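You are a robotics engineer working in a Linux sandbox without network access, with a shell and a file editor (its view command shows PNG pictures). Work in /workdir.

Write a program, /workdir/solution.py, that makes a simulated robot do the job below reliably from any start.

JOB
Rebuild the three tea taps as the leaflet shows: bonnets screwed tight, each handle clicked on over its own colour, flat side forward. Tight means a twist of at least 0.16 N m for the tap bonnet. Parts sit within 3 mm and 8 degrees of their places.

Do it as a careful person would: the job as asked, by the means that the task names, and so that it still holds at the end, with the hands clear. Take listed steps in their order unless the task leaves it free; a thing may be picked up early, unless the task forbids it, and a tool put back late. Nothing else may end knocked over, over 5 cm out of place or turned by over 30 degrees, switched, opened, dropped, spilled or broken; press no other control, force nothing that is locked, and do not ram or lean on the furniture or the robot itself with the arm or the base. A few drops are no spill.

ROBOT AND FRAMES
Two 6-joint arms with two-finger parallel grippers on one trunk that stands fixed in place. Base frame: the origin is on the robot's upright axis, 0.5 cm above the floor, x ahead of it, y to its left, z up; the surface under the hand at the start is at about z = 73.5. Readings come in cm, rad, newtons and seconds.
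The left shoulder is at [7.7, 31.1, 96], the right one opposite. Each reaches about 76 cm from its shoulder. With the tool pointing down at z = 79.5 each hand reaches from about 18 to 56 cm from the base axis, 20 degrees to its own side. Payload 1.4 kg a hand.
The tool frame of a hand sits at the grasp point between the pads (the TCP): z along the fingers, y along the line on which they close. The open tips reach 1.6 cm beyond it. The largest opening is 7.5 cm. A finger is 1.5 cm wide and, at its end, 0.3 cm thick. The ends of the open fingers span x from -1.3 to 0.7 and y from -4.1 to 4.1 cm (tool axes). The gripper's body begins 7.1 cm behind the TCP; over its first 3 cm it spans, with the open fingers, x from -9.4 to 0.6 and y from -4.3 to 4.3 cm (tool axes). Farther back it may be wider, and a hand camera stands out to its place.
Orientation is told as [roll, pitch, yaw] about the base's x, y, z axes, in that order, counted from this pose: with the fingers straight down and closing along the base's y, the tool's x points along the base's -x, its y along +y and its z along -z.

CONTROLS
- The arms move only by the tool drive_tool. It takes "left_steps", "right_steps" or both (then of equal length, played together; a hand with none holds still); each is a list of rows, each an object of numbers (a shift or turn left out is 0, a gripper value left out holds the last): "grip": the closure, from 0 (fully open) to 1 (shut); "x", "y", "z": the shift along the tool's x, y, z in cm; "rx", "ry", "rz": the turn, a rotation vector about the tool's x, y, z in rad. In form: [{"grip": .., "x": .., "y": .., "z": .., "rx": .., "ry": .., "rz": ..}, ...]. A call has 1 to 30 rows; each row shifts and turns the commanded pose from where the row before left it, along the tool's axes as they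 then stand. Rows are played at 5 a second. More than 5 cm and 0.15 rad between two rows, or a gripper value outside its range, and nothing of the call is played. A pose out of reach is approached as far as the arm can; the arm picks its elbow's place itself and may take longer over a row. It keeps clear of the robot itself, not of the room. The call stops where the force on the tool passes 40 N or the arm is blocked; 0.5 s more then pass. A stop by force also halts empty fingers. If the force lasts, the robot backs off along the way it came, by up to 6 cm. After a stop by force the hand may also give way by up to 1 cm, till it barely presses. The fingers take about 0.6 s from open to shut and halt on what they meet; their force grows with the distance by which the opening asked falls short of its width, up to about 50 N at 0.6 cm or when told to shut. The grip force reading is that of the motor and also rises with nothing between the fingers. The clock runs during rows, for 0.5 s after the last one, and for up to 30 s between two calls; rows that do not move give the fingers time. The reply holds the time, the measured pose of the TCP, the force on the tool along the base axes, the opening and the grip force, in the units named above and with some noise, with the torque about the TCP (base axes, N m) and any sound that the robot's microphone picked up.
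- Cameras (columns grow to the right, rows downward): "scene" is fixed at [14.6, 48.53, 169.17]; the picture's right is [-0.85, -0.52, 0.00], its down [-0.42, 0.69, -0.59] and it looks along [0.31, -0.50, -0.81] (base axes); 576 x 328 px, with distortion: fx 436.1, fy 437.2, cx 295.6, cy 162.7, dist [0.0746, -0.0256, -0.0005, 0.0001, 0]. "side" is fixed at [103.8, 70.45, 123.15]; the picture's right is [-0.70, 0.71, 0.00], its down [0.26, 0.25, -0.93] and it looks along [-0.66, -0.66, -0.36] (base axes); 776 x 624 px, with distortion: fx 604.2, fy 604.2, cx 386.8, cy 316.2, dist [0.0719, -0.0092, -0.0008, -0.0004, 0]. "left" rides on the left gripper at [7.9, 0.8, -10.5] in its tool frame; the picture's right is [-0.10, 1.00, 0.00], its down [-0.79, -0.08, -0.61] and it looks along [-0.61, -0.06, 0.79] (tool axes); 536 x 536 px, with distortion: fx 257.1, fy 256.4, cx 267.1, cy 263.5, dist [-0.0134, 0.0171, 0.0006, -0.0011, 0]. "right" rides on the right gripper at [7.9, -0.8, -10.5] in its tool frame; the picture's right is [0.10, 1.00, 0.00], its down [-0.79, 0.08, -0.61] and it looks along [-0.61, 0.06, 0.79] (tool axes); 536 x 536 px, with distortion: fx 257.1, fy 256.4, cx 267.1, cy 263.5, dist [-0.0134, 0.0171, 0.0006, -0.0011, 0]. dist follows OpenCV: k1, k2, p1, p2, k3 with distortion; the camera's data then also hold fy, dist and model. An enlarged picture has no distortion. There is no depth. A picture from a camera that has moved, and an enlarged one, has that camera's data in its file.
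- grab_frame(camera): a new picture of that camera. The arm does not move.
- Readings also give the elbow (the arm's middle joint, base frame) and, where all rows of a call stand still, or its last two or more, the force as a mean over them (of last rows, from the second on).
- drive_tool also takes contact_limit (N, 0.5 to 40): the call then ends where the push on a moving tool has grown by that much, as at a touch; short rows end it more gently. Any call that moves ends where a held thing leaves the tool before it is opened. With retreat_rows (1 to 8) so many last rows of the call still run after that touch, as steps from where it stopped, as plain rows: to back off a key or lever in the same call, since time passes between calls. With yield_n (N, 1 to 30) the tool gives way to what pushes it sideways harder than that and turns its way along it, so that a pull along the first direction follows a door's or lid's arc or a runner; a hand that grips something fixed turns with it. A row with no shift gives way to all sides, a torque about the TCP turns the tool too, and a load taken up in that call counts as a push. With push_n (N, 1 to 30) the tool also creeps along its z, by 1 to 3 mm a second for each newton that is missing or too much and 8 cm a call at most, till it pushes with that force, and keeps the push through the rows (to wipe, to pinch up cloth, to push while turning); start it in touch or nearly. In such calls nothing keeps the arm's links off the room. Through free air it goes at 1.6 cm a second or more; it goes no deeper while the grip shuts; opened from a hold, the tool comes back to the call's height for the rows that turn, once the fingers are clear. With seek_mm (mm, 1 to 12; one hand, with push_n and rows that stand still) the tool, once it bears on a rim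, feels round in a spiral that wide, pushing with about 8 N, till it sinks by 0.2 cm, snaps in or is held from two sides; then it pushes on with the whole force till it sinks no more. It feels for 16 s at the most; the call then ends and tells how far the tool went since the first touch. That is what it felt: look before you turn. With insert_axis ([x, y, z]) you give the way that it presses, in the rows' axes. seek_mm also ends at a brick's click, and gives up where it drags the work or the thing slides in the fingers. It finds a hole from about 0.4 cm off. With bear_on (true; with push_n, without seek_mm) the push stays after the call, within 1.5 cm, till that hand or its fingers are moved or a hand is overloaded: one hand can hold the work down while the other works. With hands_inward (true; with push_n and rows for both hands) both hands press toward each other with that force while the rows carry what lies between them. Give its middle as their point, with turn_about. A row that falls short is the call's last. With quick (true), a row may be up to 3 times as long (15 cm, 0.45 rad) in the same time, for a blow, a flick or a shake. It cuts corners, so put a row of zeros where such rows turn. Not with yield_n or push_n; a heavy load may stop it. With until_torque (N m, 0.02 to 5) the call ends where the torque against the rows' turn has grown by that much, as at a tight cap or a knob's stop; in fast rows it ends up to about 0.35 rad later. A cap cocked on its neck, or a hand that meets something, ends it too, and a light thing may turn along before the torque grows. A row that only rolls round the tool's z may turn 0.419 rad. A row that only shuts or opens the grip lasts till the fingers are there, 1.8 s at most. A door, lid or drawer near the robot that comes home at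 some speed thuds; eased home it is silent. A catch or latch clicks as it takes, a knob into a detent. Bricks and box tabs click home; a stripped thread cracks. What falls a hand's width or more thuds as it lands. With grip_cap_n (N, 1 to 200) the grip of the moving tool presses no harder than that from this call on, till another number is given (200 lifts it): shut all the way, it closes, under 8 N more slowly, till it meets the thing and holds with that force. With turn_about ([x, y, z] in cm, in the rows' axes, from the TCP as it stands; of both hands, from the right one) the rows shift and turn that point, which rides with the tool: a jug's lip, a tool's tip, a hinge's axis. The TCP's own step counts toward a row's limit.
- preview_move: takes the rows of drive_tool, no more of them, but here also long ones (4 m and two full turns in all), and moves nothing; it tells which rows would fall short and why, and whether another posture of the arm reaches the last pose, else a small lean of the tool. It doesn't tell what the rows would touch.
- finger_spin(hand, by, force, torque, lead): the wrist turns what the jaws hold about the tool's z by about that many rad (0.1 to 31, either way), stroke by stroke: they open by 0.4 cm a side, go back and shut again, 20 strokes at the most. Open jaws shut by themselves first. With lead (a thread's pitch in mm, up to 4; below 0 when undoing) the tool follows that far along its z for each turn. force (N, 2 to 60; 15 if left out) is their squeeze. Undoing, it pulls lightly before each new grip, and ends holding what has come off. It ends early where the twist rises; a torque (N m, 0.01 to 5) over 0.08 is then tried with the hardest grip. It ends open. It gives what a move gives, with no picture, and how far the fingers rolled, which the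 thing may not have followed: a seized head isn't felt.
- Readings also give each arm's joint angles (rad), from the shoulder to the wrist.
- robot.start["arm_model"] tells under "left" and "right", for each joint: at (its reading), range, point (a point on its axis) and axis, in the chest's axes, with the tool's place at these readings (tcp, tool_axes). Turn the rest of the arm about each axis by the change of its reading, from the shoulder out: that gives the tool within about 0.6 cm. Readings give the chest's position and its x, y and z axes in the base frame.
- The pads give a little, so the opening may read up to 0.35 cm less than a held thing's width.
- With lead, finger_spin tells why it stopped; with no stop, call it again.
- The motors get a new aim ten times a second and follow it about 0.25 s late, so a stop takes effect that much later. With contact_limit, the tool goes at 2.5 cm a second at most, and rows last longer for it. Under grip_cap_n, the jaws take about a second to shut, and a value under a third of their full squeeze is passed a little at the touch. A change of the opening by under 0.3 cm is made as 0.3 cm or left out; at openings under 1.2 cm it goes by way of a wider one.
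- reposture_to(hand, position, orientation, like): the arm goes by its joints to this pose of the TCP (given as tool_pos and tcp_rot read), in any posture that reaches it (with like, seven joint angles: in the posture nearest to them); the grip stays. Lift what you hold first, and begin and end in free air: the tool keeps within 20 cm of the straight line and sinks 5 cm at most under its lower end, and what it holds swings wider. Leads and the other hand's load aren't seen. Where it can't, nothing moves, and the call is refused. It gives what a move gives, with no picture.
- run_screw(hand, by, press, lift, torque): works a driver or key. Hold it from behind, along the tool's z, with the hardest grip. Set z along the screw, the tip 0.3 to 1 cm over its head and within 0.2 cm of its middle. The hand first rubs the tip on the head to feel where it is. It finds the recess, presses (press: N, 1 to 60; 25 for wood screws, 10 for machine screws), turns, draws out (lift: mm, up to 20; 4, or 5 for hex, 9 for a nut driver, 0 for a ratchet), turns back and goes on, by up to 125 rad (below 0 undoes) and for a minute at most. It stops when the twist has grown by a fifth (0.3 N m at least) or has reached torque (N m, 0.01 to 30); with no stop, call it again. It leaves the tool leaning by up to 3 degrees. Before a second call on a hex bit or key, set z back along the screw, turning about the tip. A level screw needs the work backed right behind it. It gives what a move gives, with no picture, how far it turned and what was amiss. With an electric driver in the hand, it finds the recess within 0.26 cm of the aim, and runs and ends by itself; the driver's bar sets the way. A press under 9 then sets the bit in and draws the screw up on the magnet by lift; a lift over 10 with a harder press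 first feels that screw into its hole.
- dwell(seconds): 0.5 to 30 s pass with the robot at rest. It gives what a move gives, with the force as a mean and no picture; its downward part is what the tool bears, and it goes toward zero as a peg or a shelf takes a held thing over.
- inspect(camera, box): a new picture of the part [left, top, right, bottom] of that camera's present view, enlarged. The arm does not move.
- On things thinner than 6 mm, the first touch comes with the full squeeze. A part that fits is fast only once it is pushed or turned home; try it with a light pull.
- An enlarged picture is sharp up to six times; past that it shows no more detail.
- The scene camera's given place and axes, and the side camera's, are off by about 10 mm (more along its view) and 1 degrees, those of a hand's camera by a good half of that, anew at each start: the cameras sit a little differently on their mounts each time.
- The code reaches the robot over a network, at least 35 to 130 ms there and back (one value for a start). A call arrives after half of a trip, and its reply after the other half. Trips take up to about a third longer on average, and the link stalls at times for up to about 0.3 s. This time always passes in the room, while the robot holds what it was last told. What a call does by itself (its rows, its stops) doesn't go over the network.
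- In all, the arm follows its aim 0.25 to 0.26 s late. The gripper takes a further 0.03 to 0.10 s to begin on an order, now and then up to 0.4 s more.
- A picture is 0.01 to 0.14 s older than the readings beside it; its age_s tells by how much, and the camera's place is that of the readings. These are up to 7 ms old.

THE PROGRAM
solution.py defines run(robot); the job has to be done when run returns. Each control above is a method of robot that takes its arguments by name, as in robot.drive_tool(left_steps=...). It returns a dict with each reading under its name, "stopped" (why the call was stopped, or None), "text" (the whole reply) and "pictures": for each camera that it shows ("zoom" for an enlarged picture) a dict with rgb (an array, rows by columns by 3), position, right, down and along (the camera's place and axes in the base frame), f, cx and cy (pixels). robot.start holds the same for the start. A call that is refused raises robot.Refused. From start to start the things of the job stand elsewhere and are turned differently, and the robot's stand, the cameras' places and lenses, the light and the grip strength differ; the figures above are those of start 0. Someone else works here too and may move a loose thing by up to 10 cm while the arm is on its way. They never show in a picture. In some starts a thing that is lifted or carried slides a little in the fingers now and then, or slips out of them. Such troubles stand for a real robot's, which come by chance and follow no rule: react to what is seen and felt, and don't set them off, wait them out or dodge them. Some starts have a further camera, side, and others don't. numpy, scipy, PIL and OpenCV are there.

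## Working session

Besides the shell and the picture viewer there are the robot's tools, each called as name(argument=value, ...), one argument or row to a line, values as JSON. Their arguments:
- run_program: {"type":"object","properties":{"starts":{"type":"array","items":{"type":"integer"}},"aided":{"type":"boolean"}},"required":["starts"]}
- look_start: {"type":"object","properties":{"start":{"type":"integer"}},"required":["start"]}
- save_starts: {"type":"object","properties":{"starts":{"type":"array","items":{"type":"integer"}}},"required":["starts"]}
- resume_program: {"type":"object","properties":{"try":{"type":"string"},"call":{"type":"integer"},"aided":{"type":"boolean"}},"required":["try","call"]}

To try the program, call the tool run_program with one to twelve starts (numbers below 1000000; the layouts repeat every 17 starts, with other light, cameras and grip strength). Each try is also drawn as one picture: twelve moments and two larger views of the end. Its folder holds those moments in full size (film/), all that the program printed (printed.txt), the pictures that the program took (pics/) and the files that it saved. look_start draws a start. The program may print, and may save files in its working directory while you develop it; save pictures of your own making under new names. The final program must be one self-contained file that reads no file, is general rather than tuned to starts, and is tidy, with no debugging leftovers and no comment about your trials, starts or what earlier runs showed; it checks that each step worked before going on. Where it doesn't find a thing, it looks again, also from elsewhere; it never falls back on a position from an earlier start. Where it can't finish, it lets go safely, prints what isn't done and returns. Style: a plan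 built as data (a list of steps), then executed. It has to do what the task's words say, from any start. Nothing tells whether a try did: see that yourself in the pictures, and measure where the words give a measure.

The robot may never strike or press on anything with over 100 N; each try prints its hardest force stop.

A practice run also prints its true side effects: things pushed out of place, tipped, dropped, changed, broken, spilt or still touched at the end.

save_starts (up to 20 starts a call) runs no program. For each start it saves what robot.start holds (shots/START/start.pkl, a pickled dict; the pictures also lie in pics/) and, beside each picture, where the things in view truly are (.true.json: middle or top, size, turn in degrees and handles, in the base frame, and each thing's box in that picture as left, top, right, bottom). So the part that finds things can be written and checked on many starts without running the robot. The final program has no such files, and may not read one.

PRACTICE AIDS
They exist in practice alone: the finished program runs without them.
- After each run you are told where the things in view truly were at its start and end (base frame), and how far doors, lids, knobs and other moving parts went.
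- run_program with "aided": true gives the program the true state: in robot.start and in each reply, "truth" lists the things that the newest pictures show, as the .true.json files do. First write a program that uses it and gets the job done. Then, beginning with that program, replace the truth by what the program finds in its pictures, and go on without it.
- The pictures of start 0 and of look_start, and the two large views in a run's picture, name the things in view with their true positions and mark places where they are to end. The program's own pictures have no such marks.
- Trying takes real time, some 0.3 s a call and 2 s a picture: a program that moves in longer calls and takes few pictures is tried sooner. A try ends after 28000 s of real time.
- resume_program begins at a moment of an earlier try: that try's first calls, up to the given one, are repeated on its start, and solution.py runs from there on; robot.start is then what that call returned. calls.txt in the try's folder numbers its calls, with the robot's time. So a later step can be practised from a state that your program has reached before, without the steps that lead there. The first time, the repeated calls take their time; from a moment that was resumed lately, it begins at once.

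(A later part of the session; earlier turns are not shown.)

```bash
cd /workdir && wc -l dev/m*.py && cat dev/m1_geom.py dev/m2_shape.py dev/m3_things.py
```

```text
   91 dev/m1_geom.py
  228 dev/m2_shape.py
  151 dev/m3_things.py
  171 dev/m4_vision.py
  161 dev/m5_arm.py
  201 dev/m6_hand.py
  312 dev/m7_work.py
  107 dev/m8_stray.py
  245 dev/m9_job.py
 1667 total
import contextlib
import functools
import itertools
import re
from collections import namedtuple

import cv2
import numpy as np
from scipy.spatial import ConvexHull
from scipy.spatial.transform import Rotation

# ---------------------------------------------------------------- poses
# A pose is a 4 x 4 matrix, a twist is (shift, rotation vector); lengths are in cm.

UP = np.array([0.0, 0.0, 1.0])
TOOL_DOWN = np.diag([-1.0, 1.0, -1.0])
DEG = np.pi / 180
norm, inv = np.linalg.norm, np.linalg.inv


def unit(v):
    return v / np.maximum(norm(v, axis=-1, keepdims=True), 1e-12)


def wrap(angle, period=2 * np.pi):
    return (angle + period / 2) % period - period / 2


def turn(vector):
    return cv2.Rodrigues(np.asarray(vector, float))[0]


def turn_vector(rotation):
    return Rotation.from_matrix(rotation).as_rotvec()


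def pose(place=(0, 0, 0), rotation=np.eye(3)):
    out = np.eye(4)
    out[:3, :3], out[:3, 3] = rotation, place
    return out


def flat_pose(x, y, z, yaw=0.0):
    return pose((x, y, z), turn(UP * yaw))


def raised(p, height):
    return pose(UP * height) @ p


def about(point, rotation):
    """The motion that turns things about a point."""
    return pose(point - rotation @ point, rotation)


def carry(p, points):
    return np.asarray(points, float) @ p[:3, :3].T + p[:3, 3]


def from_twist(twist):
    return pose(twist[:3], turn(twist[3:]))


def to_twist(p):
    return np.r_[p[:3, 3], turn_vector(p[:3, :3])]


def yaw_of(p):
    return np.arctan2(-p[0, 1], p[1, 1])


def lean_of(p):
    """Angle between a pose's z and the z of the frame that it is given in."""
    return np.arccos(np.clip(p[2, 2], -1, 1))


def align(a, b):
    """The least rotation that takes the unit vector a to b."""
    axis = np.cross(a, b)
    return turn(unit(axis) * np.arctan2(norm(axis), a @ b))


def spread(shift, angle, frame=np.eye(4)):
    """Covariance of a twist that has these deviations along and about the axes of frame."""
    rotation, place = frame[:3, :3], frame[:3, 3]
    adjoint = np.zeros((6, 6))
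    adjoint[:3, :3] = adjoint[3:, 3:] = rotation
    adjoint[:3, 3:] = np.cross(place, rotation.T).T
    root = adjoint * np.r_[np.broadcast_to(shift, 3), np.broadcast_to(angle, 3)]
    return root @ root.T

from m1_geom import *  #dev

# ---------------------------------------------------------------- shapes
# A shape is a set of solids. Seen from a point, it gives the edges that a picture should show:
# rows of place, tangent, outward direction and the tint that fades across the edge.

TINTS = {"red": (1, -0.5, -0.5), "yellow": (0.5, 0.5, -1), "green": (-0.6, 1, -0.4),
         "blue": (-1, 0, 1), "black": (-1, -1, -1), "bright": (1, 1, 1), "any": (0, 0, 0)}


def edge_rows(places, tangents, outward, tint):
    rows = np.empty((len(places), 12))
    rows[:, :3], rows[:, 3:6], rows[:, 6:9], rows[:, 9:] = places, tangents, outward, TINTS[tint]
    return rows


def line_edge(a, b, outward, tint, step):
    a, b = np.asarray(a, float), np.asarray(b, float)
    count = int(norm(b - a) / step + 0.5)
    share = (np.arange(count)[:, None] + 0.5) / max(count, 1)
    return edge_rows(a + share * (b - a), unit(b - a), outward, tint)


def arc_edge(radius, z, first, last, outward, tint, step):
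    count = int(abs(last - first) * radius / step + 0.5)
    angle = first + (np.arange(count) + 0.5) / max(count, 1) * (last - first)
    radial = np.c_[np.cos(angle), np.sin(angle), np.zeros(count)]
    return edge_rows(radial * radius + UP * z, radial[:, [1, 0, 2]] * (-1, 1, 0),
                     radial * outward[0] + UP * outward[1], tint)


class Lathe:
    """A turned solid. profile: (radius, z) from the bottom up; creases: profile index -> tint
    above that ring; bore: the radius of a hole in the top face."""

    def __init__(self, profile, tint, creases=None, bore=0):
        self.profile = np.array([(0, profile[0][1]), *profile, (0, profile[-1][1])], float)
        self.tint, self.creases, self.bore = tint, creases or {}, bore
        self.normals = unit(np.diff(self.profile, axis=0)[:, ::-1] * (1, -1))

    def edges(self, eye, step):
        if self.tint is None:
            return []
        heading, reach = np.arctan2(eye[1], eye[0]), np.hypot(eye[0], eye[1])
        (radius, z), (side, rise) = self.profile[:-1].T, self.normals.T
        facing = np.arccos(np.clip((side * radius + rise * (z - eye[2])) / (side * reach + 1e-9), -1, 1))
        rows = []
        for k, half in enumerate(facing):
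            for sign in (1, -1) if 0 < half < np.pi else ():
                angle = heading + sign * half
                axes = np.array([(np.cos(angle), np.sin(angle), 0), UP])
                rows.append(line_edge(*self.profile[k:k + 2] @ axes, self.normals[k] @ axes, self.tint, step))
        for k in range(1, len(facing)):
            below, above = self.normals[k - 1:k + 1]
            near, far = sorted(facing[k - 1:k + 1])
            for sign in (1, -1) if below[0] * above[1] > below[1] * above[0] else ():
                rows.append(arc_edge(*self.profile[k], heading + sign * near, heading + sign * far,
                                     below + above, self.tint, step))
            if k - 1 in self.creases:
                rows.append(arc_edge(*self.profile[k], heading - 0.9 * near, heading + 0.9 * near,
                                     unit(self.profile[k - 1] - self.profile[k]), self.creases[k - 1], step))
        if eye[2] - self.profile[-1, 1] > 0.15 * reach:
            rows.append(arc_edge(self.bore, self.profile[-1, 1], 0, 2 * np.pi, (1, 0), "any", step))
        return rows

    def hides(self, places, eye, margin):
        low, high = self.profile[:-1], self.profile[1:]
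        tall = high[:, 1] - low[:, 1] > 1e-6
        low, high = low[tall], high[tall]
        way = eye - places
        climb = np.where(abs(way[:, 2:]) < 1e-9, 1e-9, way[:, 2:])
        ends = np.array([low[:, 1], high[:, 1]])
        ends[0, 0] -= margin
        ends[1, -1] += margin
        first, last = np.clip(np.sort((ends[:, None] - places[:, 2:]) / climb, axis=0), 0, 1)
        slope = (high[:, 0] - low[:, 0]) / (high[:, 1] - low[:, 1])
        start, growth = low[:, 0] + margin + slope * (places[:, 2:] - low[:, 1]), slope * climb
        a = (way[:, :2] ** 2).sum(1, keepdims=True) - growth ** 2
        b = (way[:, :2] * places[:, :2]).sum(1, keepdims=True) - start * growth
        c = (places[:, :2] ** 2).sum(1, keepdims=True) - start ** 2
        t = np.array([first, last, np.clip(-b / np.maximum(a, 1e-9), first, last)])
        mouth = places + way * (self.profile[-1, 1] - places[:, 2:]) / climb
        in_bore = np.maximum(norm(places[:, :2], axis=1), norm(mouth[:, :2], axis=1) + margin) < self.bore
        return ((((a * t + 2 * b) * t + c).min(0) < 0) & (last > first)).any(1) & ~in_bore

    def distance(self, places):
        flat = np.c_[norm(places[:, :2], axis=1), places[:, 2]]
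        offset, way = flat[:, None] - self.profile[:-1], np.diff(self.profile, axis=0)
        share = np.clip((offset * way).sum(2) / (way ** 2).sum(1), 0, 1)
        inside = flat[:, 0] < np.interp(flat[:, 1], self.profile[1:-1, 1], self.profile[1:-1, 0], 0, 0)
        return norm(offset - share[..., None] * way, axis=2).min(1) * np.where(inside, -1, 1)

    def corners(self):
        angle = np.arange(16) * np.pi / 8
        return np.array([(r * np.cos(a), r * np.sin(a), z) for r, z in self.profile[1:-1] for a in angle])


class Coil(Lathe):
    """A wire wound round z. climb: (turns, z) along it. It hides things as a full cylinder would."""

    def __init__(self, radius, wire, climb):
        turns, heights = np.transpose(climb)
        super().__init__([(radius + wire, heights[0] - wire), (radius + wire, heights[-1] + wire)], "any")
        self.radius, self.wire, self.turns, self.heights = radius, wire, turns, heights

    def edges(self, eye, step):
        along = np.arange(0, self.turns[-1], 1.5 * step / (2 * np.pi * self.radius))
        radial = np.c_[np.cos(2 * np.pi * along), np.sin(2 * np.pi * along), 0 * along]
        core = radial * self.radius + UP * np.interp(along, self.turns, self.heights)[:, None]
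        tangent, to_eye = unit(np.gradient(core, axis=0)), unit(eye - core)
        nearest_turn = abs(along - (self.turns[-1] if eye[2] > self.heights.mean() else 0)) < 0.9
        front = nearest_turn | (radial @ unit(eye * (1, 1, 0)) > 0.2)
        side = unit(np.cross(tangent, to_eye))
        return [edge_rows(core + sign * self.wire * side, tangent, sign * side, "any")[front] for sign in (1, -1)]

    def hides(self, places, eye, margin):
        own = (margin < 0) & (abs(self.distance(places)) < 2.1 * self.wire)
        return super().hides(places, eye, margin) & ~own


class Block:
    """A convex solid given by its corners; with a tint, its outline shows."""

    def __init__(self, corners, tint=None):
        self.points, self.tint = np.array(corners, float), tint
        hull = ConvexHull(self.points)
        self.faces = hull.equations
        self.ridges = [(face, other, np.delete(hull.simplices[face], k))
                       for face, others in enumerate(hull.neighbors) for k, other in enumerate(others)]

    def edges(self, eye, step):
        front = self.faces[:, :3] @ eye + self.faces[:, 3] > 0
        return [line_edge(*self.points[ends], self.faces[face, :3] + self.faces[other, :3], self.tint, step)
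                for face, other, ends in self.ridges if self.tint and front[face] and not front[other]]

    def hides(self, places, eye, margin):
        height = places @ self.faces[:, :3].T + self.faces[:, 3] - margin
        rate = (eye - places) @ self.faces[:, :3].T + 1e-12
        t = -height / rate
        return np.where(rate < 0, t, 0).max(1).clip(0) < np.where(rate > 0, t, 1).min(1).clip(None, 1)

    def distance(self, places):
        return (places @ self.faces[:, :3].T + self.faces[:, 3]).max(1)

    def corners(self):
        return self.points


class Union:
    """Solids of one colour, of which only the common outline shows."""

    def __init__(self, *solids):
        self.solids, self.tint = solids, solids[0].tint

    def edges(self, eye, step):
        out = []
        for solid in self.solids:
            rows = np.vstack([np.empty((0, 12)), *solid.edges(eye, step)])
            behind = eye + 2 * (rows[:, :3] + 0.04 * unit(rows[:, 6:9]) - eye)
            rest = shape_of(*(other for other in self.solids if other is not solid))
            out.append(rows[~hidden(rest, behind, eye, 0)])
        return out

    def hides(self, places, eye, margin):
        return hidden(shape_of(*self.solids), places, eye, margin)

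    def distance(self, places):
        return distance_to(shape_of(*self.solids), places)

    def corners(self):
        return np.vstack([solid.corners() for solid in self.solids])


def box(xs, ys, zs, tint=None):
    return Block(list(itertools.product(xs, ys, zs)), tint)


def placed(shape, at):
    """A shape is a list of (solid, pose); this gives it in the frame in which it stands at `at`."""
    return [(solid, at @ p) for solid, p in shape]


def shape_of(*solids):
    return [(solid, np.eye(4)) for solid in solids]


def hidden(shape, places, eye, margin):
    out = np.zeros(len(places), bool)
    for solid, p in shape:
        back = inv(p)
        out |= solid.hides(carry(back, places), carry(back, eye), margin)
    return out


@functools.cache
def ball_round(solid):
    corners = solid.corners()
    middle = (corners.min(0) + corners.max(0)) / 2
    return middle, norm(corners - middle, axis=1).max()


def distance_to(shape, places, limit=4.0):
    out = np.full(len(places), limit)
    for solid, p in shape:
        middle, radius = ball_round(solid)
        near = np.flatnonzero(((places - carry(p, middle)) ** 2).sum(1) < (radius + limit) ** 2)
        if len(near):
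            out[near] = np.minimum(out[near], solid.distance(carry(inv(p), places[near])))
    return out


def corners_of(shape):
    return np.vstack([np.empty((0, 3))] + [carry(p, solid.corners()) for solid, p in shape])


def edges_of(shape, eye, pitch, others=()):
    """Edges of a shape that are seen from eye, about pitch (rad) apart and clear of other shapes."""
    out = [np.empty((0, 12))]
    for solid, p in shape:
        local = carry(inv(p), eye)
        for rows in solid.edges(local, pitch * max(norm(local), 8)):
            rows[:, :9] = (rows[:, :9].reshape(-1, 3) @ p[:3, :3].T).reshape(-1, 9)
            rows[:, :3] += p[:3, 3]
            out.append(rows)
    rows = np.vstack(out)
    rows = rows[~hidden(shape, rows[:, :3], eye, -0.03)]
    return rows[~hidden(others, rows[:, :3], eye, 0.08)]

from m2_shape import *  #dev

# ---------------------------------------------------------------- the things of the job
# A part's frame has z along its axis and its origin where the part bears on its seat.
# The tap stand's and the boards' frames lie on the table, x pointing away from the worker.

TAPS = {"red": 9.5, "yellow": 0.0, "green": -9.5}
NECK_TOP = 9.7
BOARD_HALF = (9.5, 8.5)
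BOARD_TOP = {"drain board": 1.2, "peg board": 0.8}
BOARD_ROWS = (5.5, 0.0, -5.5)
FULL_OPENING = 7.5

# column: where on its board; support: the least share of its edges that a picture shows; size: between the
# pads, along its axes; room: how much wider the fingers open; hold: the pads' height on it; squeeze: N.
# Its heights in the tap: clear of it, surely gone in, where lowering ends, and seated.
Kind = namedtuple("Kind", "board column support size room hold squeeze clear entered lowered seat")
KINDS = {
    "plug": Kind("drain board", -6.0, 0.28, (2.2, 2.2, 2.0), 1.6, 1.8, 12, 9.7, 9.45, 8.7, 7.0),
    "stem": Kind("drain board", 0.0, 0.47, (0.8, 0.8, 4.8), 1.6, 2.2, 45, 10.2, 9.27, 8.9, 9.0),
    "spring": Kind("drain board", 6.0, 0.27, (1.5, 1.5, 2.0), 1.4, 1.5, 18, 13.0, 10.6, 10.2, 9.36),
    "bonnet": Kind("peg board", -5.0, 0.32, (4.2, 4.2, 3.0), 1.1, 1.0, 30, 13.0, 9.65, 9.3, 8.8),
    "handle": Kind("peg board", 4.5, 0.35, (1.2, 2.85, 6.3), 1.6, 5.2, 45, 13.0, 12.2, 11.85, 11.75),
}
# How a part can lie on level ground: its lean, and its turn about its own axis, in degrees.
RESTS = {"plug": ((0, 0), (90, 0), (180, 0)), "stem": ((99, 0),), "spring": ((0, 0), (90, 0)),
         "bonnet": ((0, 0), (90, 0), (122, 0), (180, 0)), "handle": ((93, 0), (85, 90))}


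def patch(xs, ys, z, tint):
    return box(xs, ys, (z - 0.01, z), tint)


def tap_shape(colour):
    return shape_of(
        Lathe([(0.735, 3.39), (0.84, 5.6), (1.69, 6.46), (1.69, 7.28)], "black"),
        Lathe([(1.71, 7.28), (1.71, 8.29)], colour, {0: colour}),
        Lathe([(1.69, 8.29), (1.69, 8.62), (1.54, 8.72), (1.54, 9.58), (1.5, NECK_TOP)], "black",
              {0: "black"}, 1.21),
        patch((-3.99, -2.01), (-3.79, 3.79), 0.52, colour))


def stand_shape():
    along_x, along_y = turn((0, np.pi / 2, 0)), turn((np.pi / 2, 0, 0))
    shape = shape_of(patch((-4.23, 8.8), (-14.32, 14.32), 0.5, "any"))
    shape.append((Lathe([(1.58, -12.32), (1.58, 12.32)], "any"), pose((6.5, 0, 7), along_y)))
    for colour, y in TAPS.items():
        shape += placed(tap_shape(colour), pose((0, y, 0)))
        shape.append((Lathe([(0.8, 1.4), (0.8, 3.6), (1.15, 3.6), (1.15, 5)], None), pose((0, y, 7), along_x)))
    post = Lathe([(1.6, 0.5), (1.6, 0.8), (1, 0.8), (1, 6)], None)
    return shape + [(post, pose((6.5, y, 0))) for y in (-4.75, 4.75)]


def board_shape(name):
    (x, y), top = BOARD_HALF, BOARD_TOP[name]
    pegs = [(Lathe([(0.35, 0), (0.35, 1)], None), pose((KINDS["handle"].column, row, top))) for row in BOARD_ROWS]
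    return shape_of(box((-x, x), (-y, y), (0, top), "blue")) + pegs * (name == "peg board")


@functools.cache
def handle_shape(colour):
    levels = ((0.605, 0.88, 1.2), (0.62, 1.44, 6.0), (0.52, 1.2, 6.4))
    corners = [(a * x, b * y, z) for thick, wide, z in levels for a in (1, -1) for b in (1, -1)
               for x, y in ((thick, wide - 0.15), (thick - 0.15, wide))]
    return shape_of(Union(Lathe([(0.92, 0), (0.92, 1.27)], colour), Block(corners, colour)),
                    patch((-0.55, 0.55), (-1.15, 1.15), 6.4, "any"))


PART_SHAPES = {
    "plug": shape_of(Lathe([(0.86, 0), (1.15, 0.39), (1.15, 2)], "red", {2: "any"}, 0.44)),
    "stem": shape_of(Lathe([(0.22, -0.8), (0.39, -0.55), (0.39, 0), (0.95, 0), (0.95, 0.31), (0.4, 0.31), (0.4, 3.75),
                            (0.26, 4)], "any")),
    "spring": [(Coil(0.655, 0.093, [(0, 0.095), (0.6, 0.11), (5.4, 1.89), (6, 1.905)]), flat_pose(0, 0, 0, -np.pi / 2))],
    "bonnet": shape_of(Lathe([(2.09, 0), (2.09, 1.6), (1.2, 3)], "any", {1: "any", 2: "any"}, 0.476)),
}


FIXTURE_SHAPES = {"stand": stand_shape(), **{name: board_shape(name) for name in BOARD_TOP}}


class Part:
    """A loose part. It lies at `at` in the frame of `on`: a board, the stand or a hand; None while it is lost.
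    fast: pushed, screwed or clicked home; stray: away from its place on the board; missing: sought in vain."""

    def __init__(self, name, on, at):
        self.name, self.kind, self.on, self.at = name, KINDS[name], on, at
        self.colour, self.tap = "any", None
        self.fast = self.stray = self.missing = False

    @property
    def shape(self):
        return handle_shape(self.colour) if self.name == "handle" else PART_SHAPES[self.name]

    @property
    def middle(self):
        return ball_round(self.shape[0][0])[0]

    def width(self, grips):
        """How wide it is between the pads in these grips, which are poses of the tool in its frame."""
        return norm(grips[..., :3, 1] * self.kind.size, axis=-1)

    def gape(self, grips):
        return np.minimum(self.width(grips) + self.kind.room, FULL_OPENING).round(1)

    def rests(self, yaws):
        """The poses in which it can lie on level ground with its middle over the origin."""
        poses = [pose(rotation=turn((0, lean * DEG, 0)) @ turn(UP * spin * DEG)) @ pose(-self.middle)
                 for lean, spin in RESTS[self.name]]
        return [flat_pose(0, 0, -corners_of(placed(self.shape, p))[:, 2].min(), yaw) @ p for p in poses for yaw in yaws]

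    @property
    def rise(self):
        """How far it is above its seat in the tap."""
        return self.at[2, 3] - self.kind.seat

    @property
    def steady(self):
        """Whether its place is so sure that it helps to find what it stands on."""
        return self.fast and self.name == "bonnet" if self.tap else not self.stray

    @property
    def proud(self):
        return self.rise > 0.28

    @property
    def sits(self):
        """Whether it is down in its tap and upright."""
        return bool(self.tap) and self.at[2, 3] < self.kind.entered + 0.1 and lean_of(self.at) < 7 * DEG


@functools.cache
def hand_shape(opening):
    """Both fingers, the gripper's body and the wrist in the tool frame."""
    levels = ((1.6, 0.6, -0.5, -0.04, 0.26), (-0.93, 0.62, -2.79, 0.07, 0.68), (-2.6, 0.64, -4.24, 0.14, 1.33),
              (-4.0, 0.65, -5.73, 0.2, 1.91), (-6.0, 0.6, -9.0, 0.25, 2.8))
    shape = shape_of(box((-9.4, 0.6), (-4.8, 4.8), (-12, -5.9)), box((-8, -0.8), (-3.6, 3.6), (-27, -12)))
    for side in (1, -1):
        rings = [[(x, side * (opening / 2 + y), z) for x in (front, back) for y in (inner, outer)]
                 for z, front, back, inner, outer in levels]
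        shape += shape_of(Union(*(Block(rings[k] + rings[k + 1], "black" if k < 3 else None) for k in range(4))))
    return shape


def board_pattern():
    x, y = BOARD_HALF
    return [((-x - 3, x + 3), (-y - 3, y + 3), "any"), ((-x, x), (-y, y), "blue")]


def stand_pattern():
    labels = [((-4, -2), (y - 3.8, y + 3.8), colour) for colour, y in TAPS.items()]
    return [((-4.2, 0), (-14.3, 14.3), "any"), *labels]
```

```bash
cd /workdir && cat dev/m4_vision.py
```

```text
from m3_things import *  #dev

# ---------------------------------------------------------------- fitting shapes to pictures

Fit = namedtuple("Fit", "pose cov support count")
Sight = namedtuple("Sight", "view camera others")


class View:
    """A picture without distortion. The camera's frame is right, down, along."""

    def __init__(self, picture):
        self.rgb = np.asarray(picture["rgb"])
        self.f, self.centre = picture["f"], np.array([picture["cx"], picture["cy"]]) - 0.3
        self.size = np.array(self.rgb.shape[1::-1])
        axes = np.array([picture["right"], picture["down"], picture["along"]]).T
        self.stated = pose(picture["position"], Rotation.from_matrix(axes).as_matrix())
        self.smooth = cv2.GaussianBlur(self.rgb.astype(np.float32), (0, 0), 0.7)
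        self.slopes = [cv2.Sobel(self.smooth, -1, *order, scale=0.125) for order in ((1, 0), (0, 1))]

    def project(self, points):
        return self.f * points[..., :2] / np.maximum(points[..., 2:], 1e-3) + self.centre

    def rays(self, pixels):
        flat = (np.asarray(pixels, float) - self.centre) / self.f
        return unit(np.concatenate([flat, np.ones_like(flat[..., :1])], -1))

    def shows(self, pixels, border=2):
        return ((pixels > border) & (pixels < self.size - 1 - border)).all(-1)

    def strength(self, pixels, normals, tints):
        """For a row of pixels per edge: the slope across that edge, and how much it looks like it."""
        gx, gy = (cv2.remap(slope, pixels.astype(np.float32), None, cv2.INTER_LINEAR) for slope in self.slopes)
        nx, ny = normals[:, 0, None, None], normals[:, 1, None, None]
        across = gx * nx + gy * ny
        size, sideways = norm(across, axis=2) + 1e-6, norm(gy * nx - gx * ny, axis=2)
        fading = -np.einsum("ijk,ik->ij", across, unit(tints)) / size
        sense = np.where(tints.any(1)[:, None], np.clip(fading * 5 + 0.3, 0, 1), 1)
        straight = np.clip(1.5 - 2 * sideways / size, 0, 1)
        return size, sense * straight * size ** 2 / (size ** 2 + 25) * (0.7 + 0.3 * size / (size + 25))


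class Trace:
    """The edges of a shape at a pose as one sight should show them."""

    def __init__(self, shape, at, sight, spacing):
        self.view, lens = sight.view, inv(sight.camera) @ at
        rows = edges_of(shape, inv(lens)[:3, 3], spacing / self.view.f, placed(sight.others, inv(at)))
        rows = rows[self.view.shows(self.view.project(carry(lens, rows[:, :3])), 3)]
        self.places, self.tints = rows[:, :3], rows[:, 9:]
        points = carry(lens, self.places)
        self.pixels = self.view.project(points)
        plane = np.cross(points, rows[:, 3:6] @ lens[:3, :3].T)
        plane *= np.where((plane * (rows[:, 6:9] @ lens[:3, :3].T)).sum(1, keepdims=True) < 0, -1, 1)
        plane /= norm(plane[:, :2], axis=1, keepdims=True) + 1e-12
        self.normals = plane[:, :2]
        pull = plane @ lens[:3, :3] * self.view.f / points[:, 2:]
        self.jacobian = np.c_[pull, np.cross(self.places, pull)]

    def profile(self, reach):
        offsets = np.arange(-reach, reach + 1.0)
        pixels = self.pixels[:, None] + self.normals[:, None] * offsets[:, None]
        return self.view.strength(pixels, self.normals, self.tints)

    def peaks(self, reach):
        """Offsets (px, outward) and scores of the picture's edges that lie across each edge."""
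        size, score = self.profile(reach)
        before, here, after = size[:, :-2], size[:, 1:-1], size[:, 2:]
        score = score[:, 1:-1] * ((here >= before) & (here > after))
        nearby = cv2.dilate(size, np.ones((1, 9)))[:, 1:-1]
        offsets = np.arange(1 - reach, reach) + (0.5 * (after - before) / (2 * here - before - after + 1e-9)).clip(-1, 1)
        return offsets, score * np.clip(3 * here / nearby - 0.3, 0, 1)


def refine(shape, guess, cov, sights, start=None, blurs=(5, 3, 1.6, 1.0), spacing=4):
    """Pulls a shape's edges onto the pictures' edges, from coarse to fine; guess and cov are the prior."""
    at, prior = guess if start is None else start, inv(cov)
    for blur in blurs:
        traces = [t for t in (Trace(shape, at, sight, spacing) for sight in sights) if len(t.pixels)]
        if not traces:
            return Fit(guess, cov, 0.0, 0)
        offsets, scores = (np.vstack(part) for part in zip(*(t.peaks(int(3 * blur + 4)) for t in traces)))
        jacobian = np.vstack([t.jacobian for t in traces])
        gone, step = to_twist(inv(guess) @ at), np.zeros(6)
        for width in np.linspace(1.2, 0.8, 6) * blur:
            weights = scores * np.exp(-0.5 * ((offsets - (jacobian @ step)[:, None]) / width) ** 2)
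            total = weights.sum(1)
            target = (weights * offsets).sum(1) / (total + 1e-9)
            trust = total / (total + 0.3) / (1.5 * width) ** 2
            information = jacobian.T @ (jacobian * trust[:, None]) + prior
            step = np.linalg.solve(information, jacobian.T @ (trust * target) - prior @ gone)
        at = at @ from_twist(step)
    near = np.exp(-0.5 * ((offsets - (jacobian @ step)[:, None]) / 1.2) ** 2)
    return Fit(at, inv(information), float((scores * near).max(1).mean()), len(jacobian))


def slide(shape, guess, sight, reach, best=3):
    """Poses that best overlay the picture when the shape's image slides by up to reach pixels."""
    trace = Trace(shape, guess, sight, 6)
    if len(trace.pixels) < 8:
        return []
    pick = slice(None, None, 1 + len(trace.pixels) // 400)
    line = np.arange(-reach, reach + 1, 2.0)
    shifts = np.dstack(np.meshgrid(line, line)).reshape(-1, 2)
    score = sight.view.strength(trace.pixels[pick, None] + shifts, trace.normals[pick], trace.tints[pick])[1]
    score = cv2.GaussianBlur(score.mean(0).reshape(len(line), -1), (0, 0), 1.0)
    tops = np.where(score == cv2.dilate(score, np.ones((3, 3))), score, 0).ravel()
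    middle = trace.pixels.mean(0)
    swings = [align(sight.view.rays(middle), sight.view.rays(middle + shifts[k])) for k in np.argsort(-tops)[:best]]
    return [sight.camera @ pose(rotation=swing) @ inv(sight.camera) @ guess for swing in swings]


def locate(shape, guess, cov, sight, reach):
    """The best fit of a shape whose image may lie up to reach pixels from the guess."""
    def merit(fit):
        gone = to_twist(inv(guess) @ fit.pose)
        return fit.support - 0.015 * np.sqrt(gone @ inv(cov) @ gone)

    fits = [refine(shape, guess, cov, [sight], start, spacing=6) for start in [guess, *slide(shape, guess, sight, reach)]]
    return refine(shape, guess, cov, [sight], max(fits, key=merit).pose, (2, 1.2, 0.8))


def sweep(shape, rests, cells, sight, slack):
    """Tries a shape in each of its rests on each spot of each cell (a cluster of spots), and gives the best pose
    for each rest and cell, the likeliest first. An edge counts if it is within slack pixels."""
    view, lens, tint = sight.view, inv(sight.camera), np.array([TINTS[shape[0][0].tint]], float)
    grid, ways = np.dstack(np.meshgrid(*(np.arange(0, size, 2) for size in view.size))), np.arange(16) * np.pi / 8
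    maps = [view.strength(grid, np.array([[np.cos(way), np.sin(way)]]), tint)[1] for way in ways]
    maps = np.array([cv2.blur(cv2.dilate(one, np.ones((int(slack) | 1,) * 2)), (3, 3)) for one in maps])
    found = []
    for spots, rest in itertools.product(cells, rests):
        trace = Trace(shape, pose(spots.mean(0)) @ rest, sight._replace(others=()), 6)
        outline = (trace.tints == tint).all(1)
        if outline.sum() > 12:
            shifts = view.project(carry(lens, spots)) - view.project(carry(lens, spots.mean(0)))
            x, y = ((trace.pixels[outline, None] + shifts + 1).clip(0, view.size - 1) / 2).astype(int).T
            way = np.round(np.arctan2(*trace.normals[outline].T[::-1]) / ways[1]).astype(int)
            scores = maps[way, y, x].mean(1)
            found.append((scores.max(), pose(spots[scores.argmax()]) @ rest))
    return [at for _, at in sorted(found, key=lambda pair: -pair[0])]


def chroma(rgb):
    """Colour apart from brightness."""
    return (rgb - rgb.mean(-1, keepdims=True)) / (rgb.mean(-1, keepdims=True) + 25)


def match_pattern(sight, pattern, z, yaws, best=3):
    """Level poses at which a flat pattern of (xs, ys, tint) patches best matches the picture."""
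    cells = np.moveaxis(np.mgrid[15:90:0.5, -65:65:0.5, z:z + 1:2][..., 0], 0, -1)
    pixels = sight.view.project(carry(inv(sight.camera), cells))
    seen = chroma(cv2.remap(sight.view.smooth, pixels.astype(np.float32), None, cv2.INTER_LINEAR))
    inside = sight.view.shows(pixels)
    seen[~inside] = np.median(seen[inside], axis=0)
    spots, scores = np.moveaxis(np.mgrid[-18:18.1:0.5, -18:18.1:0.5], 0, -1), []
    for yaw in yaws:
        x, y = np.moveaxis(spots @ turn(UP * yaw)[:2, :2], -1, 0)
        mask, model = np.zeros(x.shape, bool), np.zeros(x.shape + (3,))
        for xs, ys, tint in pattern:
            within = (xs[0] < x) & (x < xs[1]) & (ys[0] < y) & (y < ys[1])
            mask[within], model[within] = True, TINTS[tint]
        model[mask] -= model[mask].mean(0)
        agreement = sum(cv2.filter2D(seen[..., k], -1, model[..., k]) for k in range(3)) / norm(model)
        variance = cv2.filter2D(seen ** 2, -1, mask * 1.0) - cv2.filter2D(seen, -1, mask * 1.0) ** 2 / mask.sum()
        scores.append(agreement / np.sqrt(variance.sum(-1) + 0.01 * mask.sum()))
    scores, found = np.array(scores), []
    for _ in range(best):
        k, i, j = np.unravel_index(scores.argmax(), scores.shape)
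        found.append(flat_pose(*cells[i, j], yaws[k]))
        scores[:, norm(cells - cells[i, j], axis=-1) < 5] = -1
    return found
```

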